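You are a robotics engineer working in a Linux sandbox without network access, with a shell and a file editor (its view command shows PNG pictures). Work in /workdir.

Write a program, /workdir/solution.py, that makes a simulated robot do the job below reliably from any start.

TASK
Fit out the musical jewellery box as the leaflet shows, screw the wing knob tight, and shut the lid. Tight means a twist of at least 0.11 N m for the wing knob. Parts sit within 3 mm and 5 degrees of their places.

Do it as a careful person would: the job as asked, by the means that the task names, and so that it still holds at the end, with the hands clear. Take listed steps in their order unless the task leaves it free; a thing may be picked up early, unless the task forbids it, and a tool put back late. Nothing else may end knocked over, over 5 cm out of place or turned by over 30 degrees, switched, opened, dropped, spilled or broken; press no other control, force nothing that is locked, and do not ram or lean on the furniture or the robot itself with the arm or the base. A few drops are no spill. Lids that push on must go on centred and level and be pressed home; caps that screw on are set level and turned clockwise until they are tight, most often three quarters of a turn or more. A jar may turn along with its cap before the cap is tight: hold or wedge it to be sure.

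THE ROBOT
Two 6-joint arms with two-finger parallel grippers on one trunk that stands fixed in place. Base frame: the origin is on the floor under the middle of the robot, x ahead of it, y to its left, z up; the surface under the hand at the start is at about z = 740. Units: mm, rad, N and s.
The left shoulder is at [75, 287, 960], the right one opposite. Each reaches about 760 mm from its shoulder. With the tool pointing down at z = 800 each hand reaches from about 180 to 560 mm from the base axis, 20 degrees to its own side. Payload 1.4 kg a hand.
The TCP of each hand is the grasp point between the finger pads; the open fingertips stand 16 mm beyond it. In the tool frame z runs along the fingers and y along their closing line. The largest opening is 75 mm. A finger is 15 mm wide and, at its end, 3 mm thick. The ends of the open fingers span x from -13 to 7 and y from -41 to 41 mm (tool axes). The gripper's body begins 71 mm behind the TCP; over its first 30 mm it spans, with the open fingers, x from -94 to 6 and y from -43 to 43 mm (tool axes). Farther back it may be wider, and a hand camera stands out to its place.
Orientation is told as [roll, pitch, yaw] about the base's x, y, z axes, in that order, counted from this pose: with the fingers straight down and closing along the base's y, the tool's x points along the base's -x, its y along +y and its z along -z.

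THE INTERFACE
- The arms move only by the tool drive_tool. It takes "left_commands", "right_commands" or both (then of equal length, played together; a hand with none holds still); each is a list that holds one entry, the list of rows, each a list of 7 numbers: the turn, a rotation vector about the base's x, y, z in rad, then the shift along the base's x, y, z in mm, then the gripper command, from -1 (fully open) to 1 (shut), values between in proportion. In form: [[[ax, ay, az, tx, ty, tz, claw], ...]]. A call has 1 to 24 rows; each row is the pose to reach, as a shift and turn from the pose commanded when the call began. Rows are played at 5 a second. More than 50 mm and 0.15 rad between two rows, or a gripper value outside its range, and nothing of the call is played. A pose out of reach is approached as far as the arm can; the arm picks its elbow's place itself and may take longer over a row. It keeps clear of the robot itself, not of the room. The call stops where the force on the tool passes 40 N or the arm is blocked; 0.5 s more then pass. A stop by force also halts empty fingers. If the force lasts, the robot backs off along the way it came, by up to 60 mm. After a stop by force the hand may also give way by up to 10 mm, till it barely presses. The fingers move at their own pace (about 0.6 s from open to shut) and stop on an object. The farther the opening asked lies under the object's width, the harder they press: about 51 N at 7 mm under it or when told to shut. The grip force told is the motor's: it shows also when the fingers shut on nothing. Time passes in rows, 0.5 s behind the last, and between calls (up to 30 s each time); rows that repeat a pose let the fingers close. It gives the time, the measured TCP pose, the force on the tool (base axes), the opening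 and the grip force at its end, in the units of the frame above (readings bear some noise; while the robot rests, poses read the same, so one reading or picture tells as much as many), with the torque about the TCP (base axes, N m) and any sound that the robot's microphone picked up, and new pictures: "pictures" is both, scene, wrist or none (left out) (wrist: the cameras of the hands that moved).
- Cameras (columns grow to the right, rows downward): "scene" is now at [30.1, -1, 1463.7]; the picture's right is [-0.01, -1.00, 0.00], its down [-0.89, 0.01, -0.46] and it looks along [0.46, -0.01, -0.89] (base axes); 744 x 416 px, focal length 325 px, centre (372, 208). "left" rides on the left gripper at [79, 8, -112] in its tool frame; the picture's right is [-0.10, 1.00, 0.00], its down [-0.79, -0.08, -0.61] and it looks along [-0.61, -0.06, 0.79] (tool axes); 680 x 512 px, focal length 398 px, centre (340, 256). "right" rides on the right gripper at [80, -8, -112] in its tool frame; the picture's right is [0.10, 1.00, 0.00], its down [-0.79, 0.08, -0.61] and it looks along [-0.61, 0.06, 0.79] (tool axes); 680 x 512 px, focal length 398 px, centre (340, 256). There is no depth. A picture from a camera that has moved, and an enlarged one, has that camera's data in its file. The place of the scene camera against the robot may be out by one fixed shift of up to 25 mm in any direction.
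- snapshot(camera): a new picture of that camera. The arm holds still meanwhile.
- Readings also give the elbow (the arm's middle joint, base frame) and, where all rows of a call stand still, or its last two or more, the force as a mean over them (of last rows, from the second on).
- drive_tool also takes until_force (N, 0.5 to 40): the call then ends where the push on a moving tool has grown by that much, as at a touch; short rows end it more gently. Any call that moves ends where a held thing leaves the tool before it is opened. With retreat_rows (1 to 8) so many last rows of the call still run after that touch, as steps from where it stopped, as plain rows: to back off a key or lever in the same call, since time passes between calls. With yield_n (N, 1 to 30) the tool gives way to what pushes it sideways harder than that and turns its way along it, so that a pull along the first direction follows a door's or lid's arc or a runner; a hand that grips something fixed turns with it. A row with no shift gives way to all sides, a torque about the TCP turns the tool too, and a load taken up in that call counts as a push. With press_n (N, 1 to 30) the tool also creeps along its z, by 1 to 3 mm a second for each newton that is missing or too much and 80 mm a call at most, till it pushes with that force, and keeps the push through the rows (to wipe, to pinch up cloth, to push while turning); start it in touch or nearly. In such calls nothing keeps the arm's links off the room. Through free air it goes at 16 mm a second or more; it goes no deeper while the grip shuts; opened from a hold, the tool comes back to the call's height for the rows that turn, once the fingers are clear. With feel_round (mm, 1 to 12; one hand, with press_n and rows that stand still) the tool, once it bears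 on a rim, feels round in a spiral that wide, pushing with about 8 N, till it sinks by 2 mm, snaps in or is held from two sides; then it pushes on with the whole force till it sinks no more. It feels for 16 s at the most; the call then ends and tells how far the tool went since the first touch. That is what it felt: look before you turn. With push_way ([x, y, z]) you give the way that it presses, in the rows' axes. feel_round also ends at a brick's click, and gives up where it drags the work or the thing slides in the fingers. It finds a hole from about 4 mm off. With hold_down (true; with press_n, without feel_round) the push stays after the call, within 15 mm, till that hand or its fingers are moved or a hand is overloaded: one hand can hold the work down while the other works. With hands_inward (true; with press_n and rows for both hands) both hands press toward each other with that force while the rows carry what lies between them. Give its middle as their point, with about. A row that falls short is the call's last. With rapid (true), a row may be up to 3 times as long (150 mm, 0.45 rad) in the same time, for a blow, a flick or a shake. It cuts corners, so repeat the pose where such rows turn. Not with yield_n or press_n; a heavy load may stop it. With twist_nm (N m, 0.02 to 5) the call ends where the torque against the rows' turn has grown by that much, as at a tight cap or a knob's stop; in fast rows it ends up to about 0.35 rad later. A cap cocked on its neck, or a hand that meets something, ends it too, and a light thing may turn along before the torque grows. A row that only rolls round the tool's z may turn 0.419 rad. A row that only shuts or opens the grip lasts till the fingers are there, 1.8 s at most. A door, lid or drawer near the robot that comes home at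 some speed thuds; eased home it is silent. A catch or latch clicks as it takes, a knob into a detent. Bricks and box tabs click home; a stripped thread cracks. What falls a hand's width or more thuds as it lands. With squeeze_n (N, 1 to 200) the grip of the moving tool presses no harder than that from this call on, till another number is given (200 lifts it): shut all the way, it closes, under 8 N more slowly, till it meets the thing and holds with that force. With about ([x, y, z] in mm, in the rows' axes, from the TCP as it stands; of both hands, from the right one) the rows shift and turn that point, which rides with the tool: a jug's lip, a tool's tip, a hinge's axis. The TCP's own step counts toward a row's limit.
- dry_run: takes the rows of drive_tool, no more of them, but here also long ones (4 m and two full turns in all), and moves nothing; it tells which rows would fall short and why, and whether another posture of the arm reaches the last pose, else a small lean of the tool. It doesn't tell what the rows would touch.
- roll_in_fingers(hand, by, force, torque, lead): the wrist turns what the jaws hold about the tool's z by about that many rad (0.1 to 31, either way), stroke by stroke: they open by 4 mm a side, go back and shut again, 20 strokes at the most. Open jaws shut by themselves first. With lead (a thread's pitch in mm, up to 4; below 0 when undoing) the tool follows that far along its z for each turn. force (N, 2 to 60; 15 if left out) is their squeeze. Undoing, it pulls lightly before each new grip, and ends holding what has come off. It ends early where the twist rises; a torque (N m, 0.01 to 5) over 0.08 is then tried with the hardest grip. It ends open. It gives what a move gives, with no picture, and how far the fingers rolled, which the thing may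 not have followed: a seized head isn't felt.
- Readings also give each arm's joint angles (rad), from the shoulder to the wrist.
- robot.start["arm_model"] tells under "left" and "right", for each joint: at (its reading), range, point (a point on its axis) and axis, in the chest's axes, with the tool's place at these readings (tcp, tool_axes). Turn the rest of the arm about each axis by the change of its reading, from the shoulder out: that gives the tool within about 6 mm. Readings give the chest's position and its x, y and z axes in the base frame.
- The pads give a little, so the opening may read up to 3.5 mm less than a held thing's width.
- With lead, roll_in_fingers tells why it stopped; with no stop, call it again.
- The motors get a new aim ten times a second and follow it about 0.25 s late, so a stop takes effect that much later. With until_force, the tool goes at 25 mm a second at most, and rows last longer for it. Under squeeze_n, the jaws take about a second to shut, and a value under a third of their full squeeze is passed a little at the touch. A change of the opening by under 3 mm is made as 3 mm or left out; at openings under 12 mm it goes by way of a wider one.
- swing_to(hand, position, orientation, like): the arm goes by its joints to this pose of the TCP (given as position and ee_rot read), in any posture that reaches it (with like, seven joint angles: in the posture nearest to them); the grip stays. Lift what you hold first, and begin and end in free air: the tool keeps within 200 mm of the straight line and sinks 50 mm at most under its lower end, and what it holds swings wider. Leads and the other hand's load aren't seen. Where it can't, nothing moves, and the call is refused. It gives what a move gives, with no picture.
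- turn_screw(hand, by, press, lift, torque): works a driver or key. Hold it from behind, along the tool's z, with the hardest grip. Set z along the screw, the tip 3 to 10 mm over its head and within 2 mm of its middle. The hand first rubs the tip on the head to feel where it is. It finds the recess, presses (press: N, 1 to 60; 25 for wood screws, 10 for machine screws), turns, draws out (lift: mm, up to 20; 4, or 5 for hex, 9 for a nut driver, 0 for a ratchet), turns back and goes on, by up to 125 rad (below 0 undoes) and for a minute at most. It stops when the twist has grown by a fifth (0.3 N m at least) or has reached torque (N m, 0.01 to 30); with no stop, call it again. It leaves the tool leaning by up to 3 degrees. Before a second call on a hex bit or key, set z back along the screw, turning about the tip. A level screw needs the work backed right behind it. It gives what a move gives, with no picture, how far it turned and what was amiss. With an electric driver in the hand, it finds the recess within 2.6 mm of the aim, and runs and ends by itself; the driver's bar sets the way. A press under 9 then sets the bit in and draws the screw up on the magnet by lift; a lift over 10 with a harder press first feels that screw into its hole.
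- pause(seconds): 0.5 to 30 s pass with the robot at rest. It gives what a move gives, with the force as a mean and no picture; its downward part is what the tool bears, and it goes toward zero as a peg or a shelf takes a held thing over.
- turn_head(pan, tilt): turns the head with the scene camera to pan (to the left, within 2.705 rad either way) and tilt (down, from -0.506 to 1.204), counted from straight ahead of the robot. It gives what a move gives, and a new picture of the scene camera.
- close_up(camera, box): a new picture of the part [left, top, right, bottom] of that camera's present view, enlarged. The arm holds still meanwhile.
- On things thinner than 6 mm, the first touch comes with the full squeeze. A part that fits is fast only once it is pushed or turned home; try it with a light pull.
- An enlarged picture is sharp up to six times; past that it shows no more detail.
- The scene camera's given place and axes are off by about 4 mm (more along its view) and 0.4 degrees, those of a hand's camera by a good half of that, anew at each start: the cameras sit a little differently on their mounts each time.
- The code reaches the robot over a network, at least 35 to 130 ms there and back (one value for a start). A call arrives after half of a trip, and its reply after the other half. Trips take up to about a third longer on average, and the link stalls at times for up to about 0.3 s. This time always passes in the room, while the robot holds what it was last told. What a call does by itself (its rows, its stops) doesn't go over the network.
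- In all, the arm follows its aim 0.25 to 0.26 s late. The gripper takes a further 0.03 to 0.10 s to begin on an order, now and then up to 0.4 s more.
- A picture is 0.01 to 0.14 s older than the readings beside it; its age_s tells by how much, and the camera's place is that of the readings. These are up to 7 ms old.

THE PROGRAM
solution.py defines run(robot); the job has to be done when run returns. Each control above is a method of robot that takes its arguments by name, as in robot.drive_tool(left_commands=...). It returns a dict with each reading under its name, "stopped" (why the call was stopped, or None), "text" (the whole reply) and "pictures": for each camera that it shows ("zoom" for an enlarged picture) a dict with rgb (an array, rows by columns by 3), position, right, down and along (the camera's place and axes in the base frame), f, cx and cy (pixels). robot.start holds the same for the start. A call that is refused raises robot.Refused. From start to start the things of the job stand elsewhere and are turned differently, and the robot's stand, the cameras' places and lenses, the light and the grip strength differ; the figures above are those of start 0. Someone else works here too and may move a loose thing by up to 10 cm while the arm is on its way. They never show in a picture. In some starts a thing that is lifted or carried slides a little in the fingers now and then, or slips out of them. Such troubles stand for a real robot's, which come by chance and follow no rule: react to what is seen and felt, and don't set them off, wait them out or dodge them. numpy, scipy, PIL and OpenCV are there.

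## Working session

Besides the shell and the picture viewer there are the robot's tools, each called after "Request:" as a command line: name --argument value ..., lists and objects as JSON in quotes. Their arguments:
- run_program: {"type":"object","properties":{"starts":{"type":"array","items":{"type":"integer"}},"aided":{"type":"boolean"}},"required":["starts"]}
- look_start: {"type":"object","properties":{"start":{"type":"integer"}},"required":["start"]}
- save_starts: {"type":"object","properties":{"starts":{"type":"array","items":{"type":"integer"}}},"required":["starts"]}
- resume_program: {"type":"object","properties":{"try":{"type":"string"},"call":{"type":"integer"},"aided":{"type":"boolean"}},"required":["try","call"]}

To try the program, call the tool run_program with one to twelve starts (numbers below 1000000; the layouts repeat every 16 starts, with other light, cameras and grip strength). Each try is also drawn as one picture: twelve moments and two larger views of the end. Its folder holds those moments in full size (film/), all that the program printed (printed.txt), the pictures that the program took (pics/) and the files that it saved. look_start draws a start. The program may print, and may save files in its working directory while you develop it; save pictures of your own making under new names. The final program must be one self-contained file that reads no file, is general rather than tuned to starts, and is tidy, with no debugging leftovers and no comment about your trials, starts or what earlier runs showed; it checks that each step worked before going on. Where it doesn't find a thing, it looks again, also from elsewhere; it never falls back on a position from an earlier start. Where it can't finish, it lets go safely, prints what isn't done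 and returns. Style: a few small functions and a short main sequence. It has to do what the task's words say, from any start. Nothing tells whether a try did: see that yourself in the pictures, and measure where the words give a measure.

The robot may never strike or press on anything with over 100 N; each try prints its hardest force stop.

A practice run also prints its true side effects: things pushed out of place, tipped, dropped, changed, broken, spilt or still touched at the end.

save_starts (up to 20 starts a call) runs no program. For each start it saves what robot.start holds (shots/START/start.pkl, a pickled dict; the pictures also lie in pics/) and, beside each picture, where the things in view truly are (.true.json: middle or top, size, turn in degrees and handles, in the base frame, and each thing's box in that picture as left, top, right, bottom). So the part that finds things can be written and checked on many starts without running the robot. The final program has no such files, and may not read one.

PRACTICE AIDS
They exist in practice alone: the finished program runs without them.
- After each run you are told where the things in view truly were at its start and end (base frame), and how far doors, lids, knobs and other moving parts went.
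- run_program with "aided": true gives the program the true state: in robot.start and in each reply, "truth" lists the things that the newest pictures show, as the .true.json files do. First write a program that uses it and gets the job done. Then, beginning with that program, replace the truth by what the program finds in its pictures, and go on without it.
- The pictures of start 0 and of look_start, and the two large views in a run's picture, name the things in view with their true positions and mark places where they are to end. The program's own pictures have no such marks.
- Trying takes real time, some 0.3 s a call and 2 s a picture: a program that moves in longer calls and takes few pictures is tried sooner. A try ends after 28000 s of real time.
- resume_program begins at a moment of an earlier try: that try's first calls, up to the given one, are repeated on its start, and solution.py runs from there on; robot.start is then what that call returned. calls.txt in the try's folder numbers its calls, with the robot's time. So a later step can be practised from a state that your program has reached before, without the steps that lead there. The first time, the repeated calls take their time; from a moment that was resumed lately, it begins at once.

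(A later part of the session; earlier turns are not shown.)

```bash
cd /workdir; cat src/m_main.py; cat src/f_hand.py
```

```text
# ---------------------------------------------------------------- recovering from trouble

TRIES = 8


def back_off(hand):
    """Draws the tool away from its work, stepping aside where the way is barred; empty fingers open a little first."""
    if hand.pose[0, 3] < 200 and abs(hand.pose[1, 3]) > 480:
        return
    if not hand.load and hand.gap < 60:
        hand.grip(hand.gap + 12)
    for aside in (None, move(z=25), move(0, -25 * SIDE[hand.side], 8), move(-25, 0, 8), move(25, 0, 8)):
        try:
            if aside is not None:
                hand.glide(aside @ hand.pose, 6)
            T = hand.pose
            back = 45 * (not hand.load and (T[2, 3] > TABLE + LIFT or tilt(T) > 45 * DEG))
            hand.rise(np.clip(TABLE + 120 - (T @ move(z=-back))[2, 3], 0, LIFT), back)
            break
        except Trouble as trouble:
            print(trouble)
    hand.resync()


def recover(bench, keep):
    """Frees the hands; a load stays in the fingers only if it is to be kept and is seen to sit well."""
    for hand in sorted(bench.hands, key=lambda hand: bool(hand.load)):
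        back_off(hand)
    if bench.box.pose is None:
        bench.survey()
    for hand in bench.hands:
        if hand.load:
            try:
                hand.check_load(hand.look())
            except Trouble:
                keep = False
            if not keep:
                put_aside(bench, hand)


def attempt(bench, step):
    """Carries out a step, and after trouble tries again; true once it is done."""
    trouble = None
    for count in range(TRIES):
        try:
            if trouble:
                recover(bench, keep=count % 3 > 0)
            if bench.box.pose is None or trouble:
                bench.look_round()
            step(bench)
            return True
        except Exception as error:
            trouble = error
            print(trouble)
            note('TROUBLE', trouble if isinstance(trouble, Trouble) else __import__('traceback').format_exc())
            tell(bench, None)
    return False


def stand_clear(bench):
    recover(bench, keep=False)
    bench.park(*bench.hands)


# ---------------------------------------------------------------- the main sequence

def steps():
    for kind, seat in SEATS:
        verb, step = ('screw on', screw_on) if kind.twist else ('fit', fit)
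        yield f'{verb} the {kind.name}', partial(step, kind=kind, seat=seat)
    yield 'shut the lid', shut
    yield 'put the box back', push_back


def run(robot):
    bench, todo = Bench(robot), list(steps())
    while todo and attempt(bench, todo[0][1]):
        todo.pop(0)
    attempt(bench, stand_clear)
    print('not done: ' + ', '.join(name for name, _ in todo) if todo else 'done')


class Trouble(Exception):
    """A step went wrong, and things may no longer be where they were."""


class Link:
    """The robot, with its latest readings and its hands."""

    def __init__(self, robot):
        self.robot, self.state = robot, robot.start
        self.hands = [Hand(self, side) for side in SIDE]

    def call(self, name, **arguments):
        try:
            reply = getattr(self.robot, name)(**arguments)
        except self.robot.Refused as refusal:
            raise Trouble(f'{name} was refused: {refusal}')
        if 'left_position' in reply:
            self.state = reply
        for hand in self.hands if reply.get('stopped') else ():  # a stop leaves both hands commanded to where they are
            hand.aim = hand.read
        return reply


class Hand:
    """One arm with its camera.

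    The joints stick and give, so they are aimed past their goals. The tool lies off its readings; what
    the camera shows of that is kept as an offset of the wrist's joints and a shift."""

    def __init__(self, link, side):
        self.link, self.side = link, side
        self.aim, self.in_step, self.claw, self.learnt = self.read, True, -1.0, False
        self.offset, self.shift, self.jolt = np.zeros(6), np.zeros(3), np.array([JOLT, JOLT])
        self.mount = inv(self.read) @ View(link.state['pictures'][side]).pose
        self.load = self.held = None  # the thing in the fingers and its pose in the tool frame
        self.grasped, self.width = None, 0.0  # that pose as it was meant, and the width that is pinched

    def reading(self, name):
        return self.link.state[f'{self.side}_{name}']

    @property
    def read(self):
        T = move(*self.reading('position'))
        T[:3, :3] = Rotation.from_euler('xyz', self.reading('ee_rot')).as_matrix()
        return T @ DOWN

    @property
    def q(self):
        return joints(self.side, self.read)

    @property
    def gap(self):
        return self.reading('finger_gap')

    @property
    def pose(self):
        return self.place(self.q)

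    @property
    def form(self):
        """The shape of the load, which may be squashed between the fingers."""
        kind = self.load.kind
        return squashed(kind.shape, abs(self.held[1, :3]).argmax(), round(self.gap / self.width, 2) if kind.squeeze == SOFT else 1)

    def place(self, q):
        return move(*self.shift) @ forward(self.side, q + self.offset)

    def solve(self, T):
        return joints(self.side, move(*-self.shift) @ T) - self.offset

    def correct(self, T):
        """Takes note that the tool truly is at T."""
        q = self.q
        self.offset[3:] = np.array(wrist_angles(self.side, SIDE[self.side] * q[0], T)) - q[3:] - (q[1] + q[2], 0, 0)
        self.shift += T[:3, 3] - self.pose[:3, 3]

    def resync(self):
        """After a move that was cut short, agrees with the robot again on the commanded pose; needs free air."""
        if not self.in_step:
            self.aim = self.read
            self.link.call('swing_to', hand=self.side, position=self.reading('position'), orientation=self.reading('ee_rot'))
            self.in_step = True

    def drive(self, poses, **options):
        """One call that takes the tool through these commanded poses."""
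        rows = [[*np.roll(between(self.aim, T), 3).tolist(), self.claw] for T in poses]
        reply = self.link.call('drive_tool', **{f'{self.side}_commands': [rows]}, **options)
        fault = reply['stopped'] or next((reply[key] for key in reply if 'out of reach' in key), None)
        self.aim, self.in_step = (self.read, False) if fault else (poses[-1], self.in_step)
        gone = 'left the tool' in str(fault)
        if self.load and (gone or self.gap < 0.5 * self.width):
            thing, self.load = self.load, None
            thing.lose(self.pose @ self.held)
            raise Trouble(f'the {thing.kind.name} has slipped out')
        if fault and not gone:
            raise Trouble(f'a move was cut short: {fault}')

    def play(self, aims):
        """Takes the arm through these aims for its joints."""
        poses = [off_stand(forward(self.side, np.clip(q, LOW + 0.005, HIGH - 0.005)), self.gap) for q in aims]
        while poses:
            rows = [self.aim]
            while poses and len(rows) < 25:
                d = between(rows[-1], poses[0])
                n = int(max(norm(d[:3]) / 48, norm(d[3:]) / 0.145)) + 1
                rows.append(nudge(rows[-1], d / n) if n > 1 else poses.pop(0))
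            self.drive(rows[1:])

    def follow(self, path, press=0.0):
        """Follows a path of joint angles, aiming ahead by what friction holds back, and to press down with so many N."""
        path = np.array(path)
        if (path < LOW - 0.04).any() or (path > HIGH + 0.04).any():
            raise Trouble(f'the {self.side} hand does not reach there')
        ahead = path[np.minimum(np.arange(len(path)) + 2, len(path) - 1)] - np.vstack([self.q, path[:-1]])
        aims = path + 0.85 * SLACK * np.clip(ahead / 0.002, -1, 1) + [strain(self.side, q, (0, 0, -press)) for q in path]
        self.play([*aims, aims[-1]])

    def glide(self, T, step=10.0, press=0.0):
        """Goes to T along a straight line, at most step mm a row."""
        start = self.pose
        d = between(start, T)
        n = int(max(norm(d[:3]) / step, norm(d[3:]) / (0.005 * step))) + 1
        self.follow([self.solve(nudge(start, d * (k + 1) / n)) for k in range(n)], press)

    def tap(self, error, point):
        """Moves a point of the tool by a few mm with one jerk, too short for a sticking joint to slip far."""
        q, weights = self.q, np.array([1, 1, 0.7, 45, 45, 80])
        effects = levers(self.side, q, point) * weights
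        wanted = np.linalg.solve(effects @ effects.T + np.diag([10, 10, 90, 10, 10, 10]) ** 2, effects @ (error * weights))
        wanted *= min(1, 0.014 / (abs(wanted).max() + 1e-9))
        way = np.sign(wanted) * (abs(wanted) * np.linalg.norm(effects, axis=1) > 0.25)
        side = (way < 0).astype(int), np.arange(6)
        jerk = way * (self.jolt[side] + abs(wanted) / YIELD)
        while norm(between(self.aim, forward(self.side, q + jerk))[:3]) > 47.5 and jerk[1:3].any():
            jerk[1 + (abs(jerk[2]) > 0)] = 0
        self.play([q + jerk, q])
        self.jolt[side] += 0.55 * abs(np.sign(jerk)) * way * (q + wanted - self.q) / np.maximum(YIELD, 0.3)
        self.jolt = np.clip(self.jolt, JOLT - 0.016, JOLT + 0.014)

    def settle(self, T, within, point=move(z=TIP), over=(0, 0)):
        """Taps a point of the tool to within so many mm of its place at T, or of the shoulder's arc at these heights over it.

        Gives the distance that is left."""
        for count in range(12):
            error, arc = between(self.pose @ point, T @ point), levers(self.side, self.q, point)[1]
            error += arc / arc[2] * np.clip(-error[2], *over)
            if norm(error * (1, 1, 0.4, 15, 15, 60)) < within * (1 + 0.04 * count):
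                break
            self.tap(error, point)
        return norm(error[:3])

    def dip(self, depth, point):
        """Lowers the tool by the shoulder alone; the other joints stick, so that it keeps to a known arc."""
        q = self.q
        swing = np.eye(6)[1] * (np.sign(depth) * SLACK[1] - depth / levers(self.side, q, point)[1, 2])
        self.play([q + share * swing for share in (0.4, 0.55, 0.7, 0.85, 1, 1)])

    def peck(self, place, point, over=5):
        """Lowers a point of the tool lightly through a place from over it; gives the height over there at which it comes to rest."""
        def height():
            return (self.pose @ point - place)[2, 3]

        if height() < over - 1:
            self.dip(height() - over - 3, point)
        self.settle(place @ inv(point), 0.45, point, (over - 1, over + 6))
        before = between(place, self.pose @ point)  # dev
        self.dip(height() + np.clip(-levers(self.side, self.q, point)[1, 2] / 36, 8, 14), point)
        note('peck', before, between(place, self.pose @ point), self.reading('contact_force')[2], self.reading('torque'))
        return height()

    def rise(self, height, back=0):
        """Draws the tool back and up, and in or out as far as the arm needs for that."""
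        ways = [move(*apply(turn('z', SIDE[self.side] * self.q[0]), (-inward, 0, share * height))) @ self.pose @ move(z=-share * back)
                for share in (1, 0.6, 0.3, 0) for inward in (0, 15, -15, 35, -35, 70)]
        self.glide(max(ways, key=lambda M: min(leeway(self.solve(M)), 0)), 8)

    def grip(self, gap, squeeze=200):
        """Sets the fingers and waits till they have come to rest."""
        self.claw = float(np.clip(1 - gap / 37.5, -1, 1))
        for _ in range(7):
            before = self.gap
            self.drive([self.aim], squeeze_n=squeeze)
            if abs(self.gap - gap) < 1.5 or abs(self.gap - before) < 0.4 and self.reading('finger_force') > 0.3 * min(squeeze, 20):
                break

    def slacken(self):
        """Takes the strain off the joints."""
        self.play([self.q])

    def look(self):
        """A view from the camera, posed in the tool frame, with the fingers masked."""
        view = View(self.link.call('snapshot', camera=self.side)['pictures'][self.side])
        view.pose = self.mount
        view.mask = ~ndimage.maximum_filter(view.silhouette(Shape(fingers(self.gap + 3.5) + [RAIL], 50), np.eye(4)), 9)
        return view

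    def anchored(self, view):
        """That view posed in the base frame, where the robot's stand may hide things."""
        view.pose, view.blockers = self.pose @ self.mount, [(STAND, move(*self.shift), 3)]
        return view

    def seize(self, thing, hold):
        self.slacken()
        self.grip(0, thing.kind.squeeze)
        note('seize', self.gap, hold.width)
        if not hold.width * (0.6 if thing.kind.squeeze == SOFT else 0.92) - 2.5 < self.gap < hold.width + 4:
            thing.mislay()
            raise Trouble(f'the fingers missed the {thing.kind.name}')
        self.load, self.held, self.grasped, self.width = thing, inv(hold.askew), inv(hold.grasp), hold.width

    def check_load(self, view):
        """Sees how the load sits in the fingers; bare steel may not show against the table."""
        T, support = locate(view, self.form, self.grasped, (2, 0.5, 1.5, 0.012, 0.012 if self.load.kind.plank else 0.04, 0.02, 0.6), 6,
                            [np.zeros(6), between(self.grasped, self.held)])
        if support < 0.5:
            slid, better = locate(view, self.form, self.held, (6, 0.5, 5, 0.02, 0.15, 0.03, 0.6), 12,
                                  [(0, 0, 0, 0, angle, 0) for angle in (0, -0.2, 0.2)])
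            note('slid', support, better, between(self.grasped, slid))
            if better > max(support + 0.12, 0.35):
                self.grasped, T, support = slid, slid, better
        note('held', support, between(self.grasped, T))
        if support > (0.42 if self.load.kind.plank else 0.25):
            self.held = T
        elif self.load.kind.colour != 'steel':
            raise Trouble(f'the {self.load.kind.name} has slipped')

    def pivot(self, x, z):
        """Takes note that the load has turned between the pads as the point x of its foot stopped at the height z.

        Gives how far that point has risen."""
        point = self.held @ move(x)
        lever = self.pose[2, :3] @ np.cross((0, 1, 0), point[:3, 3] - (0, 0, 8))
        angle = (z - (self.pose @ point)[2, 3]) * lever / (lever ** 2 + 45 ** 2)
        self.held, self.grasped = (move(z=8) @ turn('y', angle) @ move(z=-8) @ T for T in (self.held, self.grasped))
        return angle * lever

    def calibrate(self, views):
        """Finds how the camera sits on its mount from views of the open fingers."""
        shape, spread = Shape(fingers(75, FINGER[:3]), 1.5, 170), (3, 3, 3, 0.01, 0.01, 0.01)
        for view in views:
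            view.pose, view.mask = self.mount, np.ones_like(view.mask)
            view.blockers = [(Shape([block(-70, 20, -70, 70, -60, -46)], 50), np.eye(4), 0)]
        guesses = [np.eye(4)] + [T for view in views for T in slide_onto(view, shape, np.eye(4), 6, grain=0.6, keep=2)]
        fits = [refine(views, shape, T, spread, (8, 6, 4, 3, 2, 2), np.eye(4)) for T in guesses]
        self.mount = inv(max(fits, key=lambda fit: fit[1])[0]) @ self.mount
```

```bash
cd /workdir; cat src/e_kit.py; cat src/i_bench.py
```

```text
# ---------------------------------------------------------------- the job

def pinch(x, y, z, across, width, approach=move()):
    """Fingertips that come down to a point of a thing and close across its x or y on that width."""
    return move(x, y, z) @ approach @ turn('z', np.pi / 2 * (across == 'x')) @ DOWN, width


def by_edges(x):
    """The pinches, that far from its middle, for a divider that lies flat."""
    return tuple(pinch(x * end, 1.3 * face, 13, 'y', 26, turn('x', face * np.pi / 2)) for end in BOTH for face in BOTH)


def by_faces(height):
    """The pinch for a block that lies on a side."""
    return (pinch(0, 0, height / 2, 'y', height, turn('x', np.pi / 2)),)


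@dataclass(frozen=True, eq=False)
class Kind:
    """How a sort of thing looks and how it is handled."""
    name: str
    shape: Shape
    colour: str = ''
    patch: float = 0  # the width of its patch of that colour
    share: float = 0  # of its silhouette that has the colour, at least
    merit: float = 0.47  # of a fit that is believed, at least
    pinches: tuple = ()
    squeeze: float = 50
    play: float = 0  # how far a pinch may be shifted along the pads
    odd_pinches: tuple = ()  # for where the plain ones can't be had
    stray_pinches: tuple = ()  # for when it has fallen
    entry: float = 25.5  # the height over its seat at which it has to be in line
    drop: float = 0  # the greatest height over its seat at which it may be let go
    proud: float = 4.5  # how far a corner may seem to stand up when it sits well
    twist: float = 0  # the turn that makes it fast on its seat
    tolls: tuple = (8, 8)  # the cost of a change of hands on the way to the table, and to its seat
    twofold: bool = False  # whether it looks the same after half a turn
    rests: tuple = (move(),)  # the ways in which it lies at the start
    bounce: int = 54  # how far from under the place of its fall it is sought
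    plank: bool = False  # whether it is long and thin, and stands badly by itself


@dataclass(eq=False)
class Thing:
    kind: Kind
    pose: np.ndarray = None  # None while it isn't known
    holder: 'Thing' = None  # the rack or the box that it is in
    slot: np.ndarray = None  # its pose on the holder
    lookout: tuple = None  # a hand, and its pose on the box, for a look at the thing in there, till it is seen to sit well
    fallen: bool = False  # whether it may lie in any way
    glimpses: tuple = ()  # places where it may be, while it isn't known
    failures: tuple = ()  # hands, each with a pose at which its work on the thing went wrong
    presses: int = 0  # how often it has been pressed home since it was let go
    refusals: tuple = ()  # for each of the last strokes at which it would not turn, the pose of the box before it

    def lose(self, spot):
        """Takes note that the thing lies in some way near that spot."""
        self.pose, self.holder, self.fallen, self.glimpses = None, None, True, (spot,)

    def mislay(self):
        """Takes note that the thing isn't as it was thought to be."""
        if self.fallen and self.pose is not None:
            self.holder, self.glimpses = None, (*self.glimpses[:1], self.pose)
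        self.pose = None


SOFT = 5  # the squeeze for things that give
JEWEL_BOX = Kind('box', OPEN_BOX, 'walnut', 200, 0.3, 0.42)
LEAFLET_KIND = Kind('leaflet', LEAFLET)
DIVIDER_RACK = Kind('rack', RACK, 'wood', 110, 0.35)
PARTS_REST = Kind('rest', REST, 'wood', 60, 0.2, twofold=True)
LONG = Kind('long divider', LONG_DIVIDER, 'wood', 40, 0.4, 0.55, (pinch(0, 0, 12, 'y', 5.1),), play=14,
            stray_pinches=by_edges(70), twofold=True, plank=True)
SHORT = Kind('short divider', SHORT_DIVIDER, 'wood', 40, 0.4, 0.55, tuple(pinch(27 * s, 0, 12, 'y', 5.1) for s in BOTH),
             play=12, stray_pinches=by_edges(20) + by_edges(42), twofold=True, plank=True)
WORKS = Kind('movement', MOVEMENT, 'brass', 35, 0.12, 0.47, (pinch(0, 9.5, 15, 'x', 26),), entry=11,
             odd_pinches=tuple(pinch(0, 8, 15, 'x', 26, turn('z', yaw)) for yaw in (-0.6, -0.3, 0.3, 0.6)),
             stray_pinches=(pinch(0, 0, 12, 'y', 41),))
PLATE = Kind('cover', COVER, 'brass', 50, 0.4, 0.55, (pinch(0, 0, 1, 'x', 62),), 25, 8, entry=12, drop=6, proud=3.5,
             rests=(move(z=14), move()), stray_pinches=(pinch(0, 0, 2.4, 'x', 62), pinch(0, 0, 2.4, 'y', 52.4),
                                                        *(pinch(22 * s, 0, 2.4, 'y', 4.8, turn('x', np.pi / 2)) for s in BOTH)))
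ON_SIDE = turn('x', -108 * DEG)  # the way up from a knob that lies on its side
BY_FOOT = [pinch(0, 0, 3, 'x', 12, turn('z', roll) @ move(y=10 * abs(roll) - 5) @ ON_SIDE) for roll in (0, -0.25, 0.25)]
BY_RIM = (pinch(0, -2.5, 18.5, 'x', 32, ON_SIDE), pinch(0, -4.5, 12, 'y', 26, ON_SIDE),
          *(pinch(13.5 * s, -2.5, 18.5, 'y', 15, ON_SIDE) for s in BOTH),
          *(pinch(3.6 * s, -4.5, 11.5, 'y', 30, ON_SIDE @ turn('z', 0.66 * s)) for s in BOTH))
WING_KNOB = Kind('wing knob', KNOB, 'steel', 25, 0.1, 0.43, (pinch(0, 0, 15.5, 'y', 4), BY_FOOT[0]), 30, odd_pinches=tuple(BY_FOOT[1:]),
                 stray_pinches=BY_RIM, entry=2.1, twist=80 * DEG, tolls=(14, np.inf), twofold=True, rests=(move(z=9.9) @ turn('x', 108 * DEG), move()), bounce=120)
RING_ROLL = Kind('ring roll', ROLL, 'burgundy', 30, 0.4, 0.56, (pinch(0, 0, 19, 'y', 53), pinch(0, 0, 12, 'x', 20.7)),
                 SOFT, stray_pinches=by_faces(31.5), drop=17, twofold=True)
CUSHION = Kind('pillow', PILLOW, 'cream', 50, 0.25, 0.6, (pinch(0, 0, 19, 'y', 49), pinch(0, 0, 19, 'x', 62)),
               SOFT, 18, stray_pinches=by_faces(34), drop=16, twofold=True)
EARRING_PAD = Kind('earring pad', PAD, 'black', 55, 0.5, 0.5, (pinch(0, 0, 19, 'y', 51.8), pinch(0, 0, 19, 'x', 62)),
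                   SOFT, 18, stray_pinches=by_faces(29.2), drop=16, twofold=True)

FLOOR, BAY = 6.2, 69.8  # the height of the box's floor, and how far out the middles of its end bays lie
STUD = move(0, 37.5, 39.1)  # the knob's seat as it starts on the thread
SEATS = [(LONG, move(z=FLOOR)), *((SHORT, flat(35 * s, 0, np.pi / 2, FLOOR)) for s in BOTH), (WORKS, move(0, 29.5, FLOOR)),
         (PLATE, move(0, 29.5, 29.2)), (WING_KNOB, STUD),
         *((RING_ROLL, move(x - BAY, -29.7, FLOOR)) for x in (-21.3, 21.3, 0)), (EARRING_PAD, move(BAY, -29.7, FLOOR)),
         *((CUSHION, move(BAY * s, 29.7, FLOOR)) for s in (-1, 1))]


def laden(thing, things):
    """The shape of a thing together with the dividers that are in it."""
    riders = [(t.kind.shape, t.slot) for t in things if t.holder is thing and t.kind.plank]
    return joined((thing.kind.shape, move()), *riders) if riders else thing.kind.shape


def kit():
    """The things on the table, the box first."""
    rack = Thing(DIVIDER_RACK)
    return [Thing(JEWEL_BOX), Thing(LEAFLET_KIND), rack,
            *(Thing(kind, holder=rack, slot=move(0, y, 8.05)) for kind, y in ((LONG, 45), (SHORT, 0), (SHORT, -45))),
            *map(Thing, (PARTS_REST, PLATE, WORKS, CUSHION, CUSHION, EARRING_PAD, *[RING_ROLL] * 3, WING_KNOB))]


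class Bench:
    """The robot at the table, with what it knows of the things there."""

    def __init__(self, robot):
        self.link, self.things = Link(robot), kit()
        self.hands, self.box, self.ground = self.link.hands, self.things[0], np.zeros((0, 2))
        self.rise = None  # how much higher the head is than it is told to be
        self.home = None  # where the box stood, once it has been drawn away from there

    def other(self, hand):
        return self.hands[hand is self.hands[0]]

    def holding(self, thing):
        return next((hand for hand in self.hands if hand.load is thing), None)

    def contents(self):
        """The things that have been fitted into the box."""
        return [thing for thing in self.things if thing.holder is self.box and not thing.fallen]

    def seated(self, kind, seat):
        return next((t for t in self.contents() if t.kind is kind and norm((t.slot - seat)[:2, 3]) < 5), None)

    def standing(self, *without):
        """The things that stand somewhere known, but for these."""
        return [thing for thing in self.things if thing.pose is not None and thing not in without and not self.holding(thing)]

    def missing(self):
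        return [thing for thing in self.things if thing.pose is None and not self.holding(thing)]

    def obstacles(self, hand, *without):
        return [(STAND, move(*hand.shift))] + [(thing.kind.shape, thing.pose) for thing in self.standing(*without)]

    def spots(self, thing, count):
        """The poses, at some points of the table well apart, in which there is room for the thing, or else most room."""
        radius, chosen = thing.kind.shape.radius, []
        width = 12 if thing.kind.plank else radius
        inside = apply(self.box.pose @ HINGE, [*product(range(-100, 101, 20), range(-120, 121, 20), [0])])
        taken = np.vstack([inside, *(apply(t.pose, t.kind.shape.points[::3]) for t in self.standing(thing))])[:, :2]
        points = sorted(self.ground, key=lambda p: norm((p[0] - 340, (abs(p[1]) - 170) / 2)))
        poses = np.array([[flat(*p, yaw) for yaw in np.radians(range(0, 360, 30))] for p in points])
        spines = poses[..., :2, 3] + np.multiply.outer(np.linspace(width - radius, radius - width, 7), poses[..., :2, 0])
        room = np.minimum(KDTree(taken).query(spines)[0] - width, 48 - KDTree(points).query(spines)[0]).min(0)
        good = room > min(14, room.max() - 6)
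        for k in np.flatnonzero(good.any(1)):
            if len(chosen) < count and all(norm(points[k] - points[other]) > 90 for other in chosen):
                chosen.append(k)
        return poses[chosen][good[chosen]]

    def place(self, thing, pose):
        """Takes note of where a thing is, and with it what is in it."""
        thing.pose = pose
        for part in self.things:
            if part.holder is thing:
                part.pose = None if pose is None else pose @ part.slot

    def go(self, hand, T):
        other = self.other(hand)
        hand.resync()
        hand.follow(route(hand, T, self.obstacles(hand) + [(gripper(round(other.gap)), other.pose), (LENS, other.pose)]))

    def park(self, *hands):
        for hand in hands:
            s = SIDE[hand.side]
            T = flat(180, -520 * s, -0.9 * s, 980) @ turn('y', -0.45) @ DOWN
            if norm(between(hand.pose, T)[:3]) > 50:
                self.go(hand, T)

    def reach(self, hand, T):
        """Brings the hand over T, with the other one out of its way."""
        self.park(self.other(hand))
        self.go(hand, raised(T, LIFT))
        hand.jolt = (hand.jolt + JOLT) / 2

    def survey(self):
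        """Finds the things anew from the head, and then the hands' errors."""
        self.park(*self.hands)
        views = scene_views(self.link)
        if self.rise is None:
            plan = scene_plan(views, 0)
            boxes = sightings(plan, hues(plan)['walnut'], JEWEL_BOX, OPEN_BOX, JEWEL_BOX.rests, 20)
            if not boxes:
                raise Trouble('the box is not to be seen')
            self.rise = TABLE - boxes[0][1][2, 3]
        for thing in self.standing():
            if thing.kind is not LEAFLET_KIND:
                thing.pose, thing.glimpses = None, (*thing.glimpses[:thing.fallen], thing.pose)
        plan = scene_plan(views, self.rise)
        known = find(plan, [thing for thing in self.things if not self.holding(thing)])
        note('survey', [t.kind.name for t in self.things if t.pose is None])
        if self.box.pose is None:
            raise Trouble('the box is not to be seen')
        self.ground = known_ground(plan, known, self.standing())
        for hand in self.hands:
            if not hand.load:
                self.learn(hand)

    def learn(self, hand):
        """Finds, over the box, how the camera sits and how far the hand lies off its readings."""
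        box = self.box.pose
        poses = (flat(*box[:2, 3], bearing(hand, box), 900) @ move(-back) @ turn('y', -lean) @ DOWN
                 for back, lean in ((70, 0.2), (130, 0.5), (190, 0.8)))
        T = next((T for T in poses if leeway(hand.solve(T)) > 0), None)
        if T is None:
            return
        self.park(self.other(hand))
        hand.grip(75)
        self.go(hand, T)
        if not hand.learnt:
            hand.calibrate([View(self.link.robot.start['pictures'][hand.side]), hand.look()])
        T, support = locate(hand.anchored(hand.look()), laden(self.box, self.things), box, (20, 20, 20, 0.06, 0.06, 0.06), 40,
                            [(0, 0, z, 0, 0, yaw) for z in (-12, 12) for yaw in (-0.07, 0, 0.07)])
        note('learn', hand.side, support, between(box, T))
        if support > 0.45:
            hand.correct(box @ inv(T) @ hand.pose)
            hand.learnt = True
        elif not hand.learnt:
            self.place(self.box, None)
            raise Trouble('the box is not where it was')

    def peer(self, spot):
        """Looks for the missing things round a spot of the table, if a free hand gets there."""
        ways, (x, y) = [], spot[:2, 3]
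        for hand in (hand for hand in self.hands if not hand.load):
            poses = [flat(x, y, bearing(hand, spot)) @ move(-75 * lean) @ turn('y', -lean) for lean in (0, 0.4, 0.8)]
            poses += [flat(x + 60, y, yaw) for yaw in (-1.5, 1.5)]
            ways += [(effort(hand, T, [LIFT]) + 0.3 * (k > 2), hand, T) for k, M in enumerate(poses) for T in [raised(M, 20) @ DOWN]
                     if clearance(raised(T, LIFT), 75, self.obstacles(hand)) > 5]
        cost, hand, T = min(ways, key=lambda way: way[0], default=[np.inf] * 3)
        if cost < np.inf:
            self.reach(hand, T)
            plan = plan_of([hand.anchored(hand.look())])
            rows, columns = np.indices(plan.mask.shape)
            plan.mask &= np.hypot(columns - plan.centre[0], rows - plan.centre[1]) < 1.9 * plan.f
            find(plan, [thing for thing in self.things if not self.holding(thing)])
            note('scan', hand.side, T[:2, 3].round(), [t.kind.name for t in self.things if t.pose is None])

    def views_round(self, points, anchor):
        """Views of these points from two sides and from the head, each posed by what it shows of the anchor."""
        spot, views = move(*points.mean(0)), []
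        ways = [(hand, flat(*spot[:2, 3], bearing(hand, spot), TABLE + 45) @ move(-75 * lean) @ turn('y', -lean) @ turn('z', roll) @ DOWN)
                for hand in self.hands if not hand.load for lean in (0, 0.35, 0.7) for roll in (0, -0.7, 0.7, -1.4, 1.4)]
        for hand, T in sorted((way for way in ways if effort(*way, [LIFT]) < 6), key=lambda way: effort(*way, [LIFT]) - abs(way[1][1, 0])):
            if len(views) < 2 and all(norm((raised(T, LIFT) @ hand.mount)[:3, 3] - view.eye) > 75 for view in views):
                hand.grip(75)
                self.reach(hand, T)
                views.append(hand.anchored(self.sight(hand, anchor, 20)))
        self.park(*self.hands)
        view = head_view(self.link, np.vstack([points, apply(anchor.pose, anchor.kind.shape.corners)]))
        view.pose = raised(view.pose, self.rise)
        T, support = locate(view, laden(anchor, self.things), anchor.pose, (20, 20, 1, 0.003, 0.003, 0.03), 30)
        view.pose = anchor.pose @ inv(T) @ view.pose
        note('head anchor', support, between(anchor.pose, T))
        return views + [view] * (support > 0.35)

    def rummage(self, thing):
        """Looks for a thing that has fallen on or beside others."""
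        def distance(other):
            return np.linalg.norm((apply(other.pose, other.kind.shape.points) - middle)[:, :2], axis=1).min()

        spot, reach = thing.glimpses[0], thing.kind.shape.radius + thing.kind.bounce
        middle = apply(spot, thing.kind.shape.middle)
        near = [other for other in self.standing() if other.kind.colour and distance(other) < reach + 30]
        anchors = [other for other in near if other.kind in (JEWEL_BOX, DIVIDER_RACK, PARTS_REST) and distance(other) < reach]
        if anchors:
            anchor = min(anchors, key=lambda other: distance(other) - other.kind.shape.radius / 3)
            views = self.views_round(block(-reach, reach, -reach, reach, TABLE, TABLE + 30) + (*middle[:2], 0), anchor)
            merit, T = stray(views, [(other.kind.shape, other.pose) for other in near], thing.kind, spot)
            if thing.kind.twist and anchor is self.box:
                note('stud', merit, on_stud(views, anchor.pose)[0])
                merit, T = max((merit, T), on_stud(views, anchor.pose), key=lambda fit: fit[0])
            note('rummage', thing.kind.name, anchor.kind.name, merit, between(anchor.pose, T))
            if merit > 0.3:
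                thing.holder, thing.slot, thing.pose = anchor, inv(anchor.pose) @ T, T

    def look_round(self):
        """Looks for whatever is missing: where it fell, then from the head."""
        for thing in self.missing():
            if thing.fallen and thing.glimpses and self.box.pose is not None:
                self.rummage(thing)
        if self.missing():
            self.survey()

    def search(self, sought):
        """Looks closely where anything is glimpsed, then under the robot's stand and elsewhere, till one of these things is found."""
        raster = [move(x, y) for x, step in ((200, 100), (380, 150), (520, 150)) for y in range(450, -451, -step)]
        seen = []
        while all(thing.pose is None for thing in sought) and len(seen) < 40:
            spots = [T for T in sum(((thing.holder or thing).glimpses for thing in sought), ()) + tuple(raster)
                     if all(norm((T - M)[:2, 3]) > 40 for M in seen)]
            if not spots:
                break
            seen.append(spots[0])
            self.peer(spots[0])
        for thing in sought:
            thing.glimpses = thing.glimpses[:thing.fallen]

    def fetchable(self, kind):
        """The handiest loose thing of this kind, but first one that is held or has fallen; looks for it if need be."""
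        loose = [thing for thing in self.things if thing.kind is kind and thing not in self.contents()]
        for thing in filter(self.holding, loose):
            return thing
        sought = [thing for thing in loose if thing.fallen] or loose
        if all(thing.pose is None for thing in sought):
            self.look_round()
            self.search(sought)
        found = [thing for thing in sought if thing.pose is not None]
        if not found:
            sought[0].fallen = not kind.plank or sought[0].fallen
            raise Trouble(f'no {kind.name} is to be seen')
        return min(found, key=lambda thing: norm((thing.pose - self.box.pose)[:2, 3]))

    def sight(self, hand, thing, reach):
        """Looks at a thing that stands level; mends its place, the hand's height and tilt, and the pose of the load."""
        view = hand.look()
        near = [t for t in self.standing() if t.kind.colour and norm((t.pose - thing.pose)[:2, 3]) < 130]
        if hand.load:
            view.blockers = [(t.kind.shape, inv(hand.pose) @ t.pose, -1) for t in near]
            hand.check_load(view)
        hand.anchored(view).blockers += [(hand.form, hand.pose @ hand.held, 2)] if hand.load else []
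        view.blockers += [(t.kind.shape, t.pose, 1.5) for t in near if t is not thing and not (t.holder is thing and t.kind.plank)]
        T, support = thing.pose, 0
        for doubt, yaws in ((reach, [0]), (reach + 15, (0, -0.13, 0.13, -0.26) if thing is self.box else [0])):
            if support < 0.55:
                spread = np.array([0, 0, 0.5, 0.003, 0.003, 0]) + doubt * np.array([1, 1, 0.15, 0.0005, 0.0005, 0.005])
                M, merit = locate(view, laden(thing, self.things), thing.pose, spread, doubt, [(0, 0, 0, 0, 0, yaw) for yaw in yaws])
                if merit > support + 0.1 * (support > 0.35):
                    T, support = M, merit
        note('sight', thing.kind.name, support, between(thing.pose, T))
        if support < (0.4 if thing is self.box else 0.35):
            thing.mislay()
            self.place(thing, None)
            raise Trouble(f'the {thing.kind.name} is not where it was')
        self.place(thing, nudge(thing.pose, between(thing.pose, T) * (1, 1, 0, 0, 0, 1)))
        hand.correct(thing.pose @ inv(T) @ hand.pose)
        return view

    def inspect(self, hand, part, reach=4):
        """The pose in which the hand's camera sees a part in the box, and how well that is borne out."""
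        view = hand.anchored(self.sight(hand, self.box, 6))
        view.blockers += [(BOX, self.box.pose, -1)] + [(t.kind.shape, t.pose, 0.5) for t in self.contents() if t is not part]
        if part.kind.twist:
            variants = [(0, 0, 0, 0, 0, yaw) for yaw in np.radians(range(-90, 90, 18))]
        else:
            tipping = part.pose[:3, 1] / part.kind.shape.radius
            variants = [(0, 0, z, *way * z * tipping) for z in (0, 6, 13) for way in (BOTH if part.kind.plank and z else [0])]
        T, support = locate(view, part.kind.shape, part.pose, (1.5, 1.5, 3, 0.03, 0.03, 0.05 + part.kind.twist, 0.6), reach, variants)
        note('inspect', part.kind.name, support, between(part.pose, T))
        return T, support
```

```bash
cd /workdir; cat runs/058_start166/notes.txt | cut -c1-220 | sed -n 1,140p
```

```text
0 0s CHECKPOINT 0 0
0 0s STEP fit the long divider
14 14s survey []
19 37s learn left 0.71 [-22.4 2.4 -1.9 0.4 1.3 1.7]
26 51s learn right 0.68 [-19.8 -4.5 -2.4 -1.1 0.2 -0.4]
26 51s way long divider 6.37 [('left', 30, 5.1, 37.1, 0), ('left', 30, 5.1, 21.1, 0)]
32 66s sight rack 0.59 [1.0 -0.6 -2.7 0.2 0.6 -0.4]
34 69s sight long divider 0.60 [-1.1 1.1 0.3 0.0 -0.0 0.1]
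43 78s seize 4.10 5.10
46 81s held 0.57 [-1.4 -0.0 -0.3 -0.1 -0.1 -0.0]
46 81s way long divider 4.27 [('left', False, 5.1, 0, 0), ('left', 30, 5.1, 21.1, 0)]
50 89s held 0.66 [-1.3 0.1 -0.3 -0.2 -0.0 -0.1]
50 89s sight box 0.66 [-1.1 -3.8 3.5 -0.8 -0.2 -0.2]
53 93s held 0.67 [-1.3 0.1 -0.3 -0.2 -0.1 -0.0]
53 93s sight box 0.63 [-0.6 -0.1 0.3 -0.1 -0.0 0.0]
53 93s aims [0. 0. 0.] [0. 0. 0.]
62 103s peck [2.3 -2.2 9.3 -0.4 -0.5 -0.0] [-1.6 0.7 -8.7 0.8 0.8 0.0] 1.70 [0.02, 0.06, 0.03]
63 105s down 0 [-0.6 0.8 1.7 0.4 0.3 0.2] [0.02, 0.0, 0.0]
65 106s held 0.77 [-1.5 -0.1 -0.1 -0.3 -0.3 0.1]
65 106s sight box 0.60 [0.7 0.4 0.3 -0.2 -0.1 0.2]
65 106s release [-0.5 -0.4 1.8 0.5 0.0 -0.1]
71 114s sight box 0.67 [0.3 -1.3 0.8 -0.1 -0.1 -0.2]
71 114s inspect long divider 0.77 [0.6 -0.0 -0.8 -0.4 0.0 -0.1]
71 114s proud -0.64
72 114s TRUTH long divider [ 0.  0. 19.] 0 {'tilt': 0, 'foot_top_z': [746.0, 772.0]}
72 114s CHECKPOINT 1 72
72 114s STEP fit the short divider
72 114s way short divider 2.30 [('right', 0, 5.1, 37.1, 0), ('right', 0, 5.1, 21.1, 0)]
79 134s sight rack 0.60 [-0.2 -1.2 2.7 0.3 0.1 0.3]
81 136s sight short divider 0.61 [-0.4 0.3 0.3 0.1 -0.0 0.2]
88 143s seize 4.10 5.10
91 147s held 0.69 [-2.0 -0.2 -0.6 0.2 -0.1 -0.1]
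91 147s way short divider 2.00 [('right', False, 5.1, 0, 0), ('right', 0, 5.1, 21.1, 0)]
95 158s held 0.76 [-1.5 -0.1 -0.8 0.2 -0.1 -0.2]
95 158s sight box 0.66 [-0.8 4.7 -3.6 0.1 0.3 0.2]
98 162s held 0.75 [-1.5 -0.1 -0.8 0.2 -0.1 -0.2]
98 162s sight box 0.67 [-0.8 1.7 -0.1 -0.0 0.0 0.2]
98 162s aims [0. 0. 0.] [0. 0. 0.]
111 176s peck [4.1 2.7 12.7 0.7 -1.4 0.1] [-0.8 -0.5 -8.7 -0.3 0.4 0.0] 1.70 [-0.05, 0.01, 0.02]
112 178s down 0 [-0.8 0.3 1.2 -0.1 0.2 0.0] [0.0, 0.05, 0.03]
114 178s held 0.77 [-1.5 -0.1 -1.2 0.2 -0.1 -0.1]
114 178s sight box 0.64 [0.1 0.0 0.8 -0.0 0.0 0.0]
114 178s release [-0.5 0.0 0.6 -0.0 -0.0 -0.1]
120 187s sight box 0.68 [-0.8 0.4 -0.5 -0.2 0.0 0.3]
120 187s inspect short divider 0.83 [-1.2 0.8 1.8 0.9 -0.2 0.3]
120 187s proud 2.73
121 187s TRUTH short divider [36.2  0.2 19. ] 0 {'tilt': 0, 'foot_top_z': [746.0, 772.0]}
121 187s CHECKPOINT 2 121
121 187s STEP fit the short divider
121 187s way short divider 13.28 [('left', 40, 5.1, 37.1, 0), ('left', 40, 5.1, 21.1, 0)]
128 203s sight rack 0.60 [-1.9 -4.6 -5.8 0.9 -0.3 0.8]
130 205s sight short divider 0.61 [-0.2 -1.6 0.6 -0.0 0.5 -0.2]
134 210s seize 4.10 5.10
137 213s held 0.65 [-0.9 0.1 -0.1 -0.3 -0.1 0.1]
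137 213s way short divider 24.02 [('left', False, 5.1, 0, 0), ('left', 40, 5.1, 21.1, 0)]
137 213s way short divider 18.20 [('left', False, 5.1, 0, 0), ('right', 55, 5.1, 21.1, 0)]
139 217s held 0.56 [-0.9 -0.0 0.1 -0.3 -0.1 0.1]
143 224s pass 0.49 [-3.3 3.9 0.1 2.7 -0.2 0.2]
145 226s pass 0.42 [0.2 0.5 -0.2 0.1 0.0 -0.1]
150 232s seize 4.10 5.10
155 243s held 0.75 [-0.1 0.5 -0.4 -0.7 -0.0 -1.8]
155 243s way short divider 14.01 [('right', False, 5.1, 0, 0), ('left', 40, 5.1, 21.1, 0)]
157 244s held 0.72 [-0.5 -0.2 -0.1 0.1 -0.1 -0.6]
162 253s pass 0.48 [3.0 -2.8 -2.3 0.7 0.4 -0.4]
164 256s pass 0.43 [-0.4 0.8 1.3 -0.4 0.0 0.0]
171 264s seize 4.10 5.10
175 272s held 0.56 [-0.9 -0.4 -0.2 -0.3 -0.3 0.6]
175 272s way short divider 5.54 [('left', False, 5.1, 0, 0), ('left', 40, 5.1, 21.1, 0)]
178 279s slid 0.46 0.76 [2.8 -0.2 3.0 0.2 12.4 1.2]
178 279s held 0.76 [0.0 0.0 0.0 0.0 0.0 0.0]
178 279s sight box 0.66 [2.9 -4.0 2.1 -0.2 -0.2 -0.3]
181 284s held 0.77 [0.4 -0.0 0.2 0.0 0.3 0.0]
181 284s sight box 0.56 [-0.9 -2.2 0.0 0.2 -0.0 -0.3]
181 284s aims [0. 0. 0.] [0. 0. 0.]
194 299s peck [3.2 -1.0 7.8 -0.4 -1.2 -0.0] [-0.7 -1.8 -4.2 -0.5 -0.3 -0.3] 2.00 [0.07, 0.05, -0.01]
195 299s held 0.84 [0.8 -0.2 0.3 0.1 -0.2 0.1]
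195 299s sight box 0.58 [0.6 1.4 -0.6 0.1 0.1 0.3]
195 299s miss -1 [ 2.1  -1.08 -5.2 ] [3.01 0.65 0.  ] 1.17
197 302s held 0.69 [0.8 -0.2 0.3 0.0 -0.2 0.1]
197 302s sight box 0.58 [1.0 -0.5 1.7 -0.2 -0.1 -0.1]
197 302s aims [0.6 0.  0. ] [-1.21 -0.39  0.  ]
209 317s peck [1.6 -0.7 5.5 0.1 0.0 -0.1] [-1.3 -0.5 -5.9 0.3 0.8 -0.3] 2.10 [0.04, 0.09, 0.02]
210 317s slid 0.00 0.00 [1.6 -0.3 0.3 0.6 -1.0 0.6]
210 317s held 0.00 [0.1 -0.3 -0.1 0.5 0.0 0.7]
210 317s TROUBLE the short divider has slipped
211 317s TRUTH lid [180.0] [([507.0, -32.0, 757.0], -174.0)]
213 320s slid 0.48 0.57 [7.1 -0.4 -3.1 -0.2 -3.7 0.6]
213 320s held 0.48 [-0.1 -0.2 -0.1 0.1 -0.0 0.2]
213 320s way short divider 15.04 [('left', False, 5.1, 0, 0), ('right', 20, 5.1, 21.1, 0)]
215 324s held 0.51 [-1.0 -0.3 -0.4 0.3 -0.0 0.5]
219 332s pass 0.65 [-4.7 7.6 15.8 -0.1 -0.8 2.8]
221 334s pass 0.37 [1.5 -2.2 -0.3 0.1 -0.1 0.1]
225 339s seize 4.10 5.10
230 350s held 0.53 [-0.2 -0.1 -0.4 -0.2 -0.1 -1.1]
230 350s way short divider 6.34 [('right', False, 5.1, 0, 0), ('right', 20, 5.1, 21.1, 0)]
233 356s held 0.55 [-0.1 -0.1 -0.6 -0.3 -0.0 -1.3]
233 356s sight box 0.64 [-2.6 4.1 0.3 0.2 -0.2 0.2]
236 359s held 0.66 [2.7 -0.2 0.5 -0.4 -0.2 -1.0]
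236 359s sight box 0.65 [-0.8 1.7 0.4 -0.0 0.0 0.4]
236 359s aims [0. 0. 0.] [0. 0. 0.]
240 365s peck [4.4 1.0 12.3 0.4 -1.6 -0.1] [-0.7 -0.4 -3.1 0.0 0.1 -0.2] 3.40 [0.05, 0.02, -0.01]
241 365s held 0.83 [-1.5 0.1 -1.6 -0.7 -0.1 -1.7]
241 365s sight box 0.63 [0.2 -0.6 -0.8 -0.0 0.1 -0.2]
241 365s miss -1 [ 3.42 -1.27 -1.73] [ 3.31 -0.64  0.  ] 3.30
243 368s held 0.82 [-1.5 0.1 -1.3 -0.6 -0.0 -1.7]
243 368s sight box 0.63 [0.5 0.4 1.8 0.1 -0.2 0.0]
243 368s aims [0.6 0.  0. ] [-1.39  0.38  0.  ]
257 384s peck [0.9 -0.2 3.7 0.1 -1.1 0.0] [-0.9 -1.0 -1.4 0.1 -0.4 -0.1] 2.60 [0.08, 0.02, 0.01]
258 384s held 0.81 [-1.5 0.0 -1.2 -0.6 -0.0 -1.6]
258 384s sight box 0.63 [-1.4 1.5 -1.7 -0.1 0.2 0.4]
258 384s miss -1 [1.88 0.92 0.46] [3.3  0.37 0.  ] 1.83
260 387s held 0.78 [-1.0 -0.0 -0.8 -0.5 -0.0 -1.6]
260 387s sight box 0.65 [1.5 -0.0 1.4 -0.1 0.0 -0.2]
260 387s aims [1.2 0.  0. ] [-1.57 -0.07  0.  ]
270 400s peck [2.9 1.0 9.2 0.7 -2.0 -0.3] [-1.9 1.4 -1.6 1.2 -0.4 -0.4] 3.90 [0.13, 0.03, 0.02]
271 400s held 0.80 [-1.6 0.0 -1.0 -0.6 -0.0 -1.6]
271 400s sight box 0.63 [-1.7 3.2 -1.5 -0.0 0.0 0.8]
271 400s miss -1 [2.27 0.66 1.14] [3.91 0.32 0.  ] 1.14
273 402s held 0.79 [-1.7 -0.0 -1.0 -0.6 -0.0 -1.5]
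273 402s sight box 0.63 [1.2 -0.4 1.5 0.0 -0.3 -0.1]
273 402s aims [1.8 0.  0. ] [-1.66 -0.47  0.  ]
287 419s peck [2.7 1.2 7.4 0.9 -2.3 -0.2] [1.6 1.3 5.2 1.5 -1.7 -0.4] 4.60 [0.1, 0.03, -0.06]
288 419s held 0.71 [-0.8 0.0 -0.6 -0.4 -0.0 -1.3]
288 419s sight box 0.68 [-0.9 0.9 -2.3 -0.2 0.4 0.1]
288 419s miss -1 [0.18 2.46 9.06] [ 2.4  -0.13  0.  ] -4.39
290 422s held 0.71 [-0.7 -0.0 -0.7 -0.4 -0.0 -1.3]
290 422s sight box 0.67 [1.2 -0.1 1.7 0.1 -0.2 -0.0]
290 422s aims [2.4 0.  0. ] [-0.42 -0.26  0.  ]
295 429s peck [2.2 0.6 6.5 0.4 -2.1 -0.1] [-1.9 -1.2 -5.1 0.7 -0.4 -0.3] 1.30 [0.12, -0.01, 0.02]
296 429s held 0.80 [-1.4 0.1 -1.2 -0.6 -0.1 -1.4]
296 429s sight box 0.66 [-1.3 0.1 -1.5 -0.2 0.1 0.2]
296 429s miss -1 [ 2.09 -0.61 -2.37] [2.37 0.52 0.  ] 4.36
298 431s held 0.76 [-1.4 0.0 -0.9 -0.6 -0.0 -1.4]
298 431s sight box 0.67 [1.0 -0.1 1.9 0.1 -0.2 -0.1]
298 431s aims [3. 0. 0.] [ 0.45 -0.31  0.  ]
309 444s peck [2.4 0.6 6.9 0.7 -2.1 -0.2] [-0.8 -0.3 -1.7 0.7 -1.1 -0.4] 3.40 [0.09, 0.03, 0.01]
310 444s held 0.80 [-1.7 0.0 -0.9 -0.6 -0.0 -1.5]
310 444s sight box 0.66 [-0.6 0.1 -1.6 0.1 0.1 0.0]
310 444s miss -1 [ 1.93 -0.31  0.45] [ 1.51 -0.15  0.  ] 1.67
312 447s held 0.75 [-1.6 0.0 -1.1 -0.5 -0.1 -1.5]
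```

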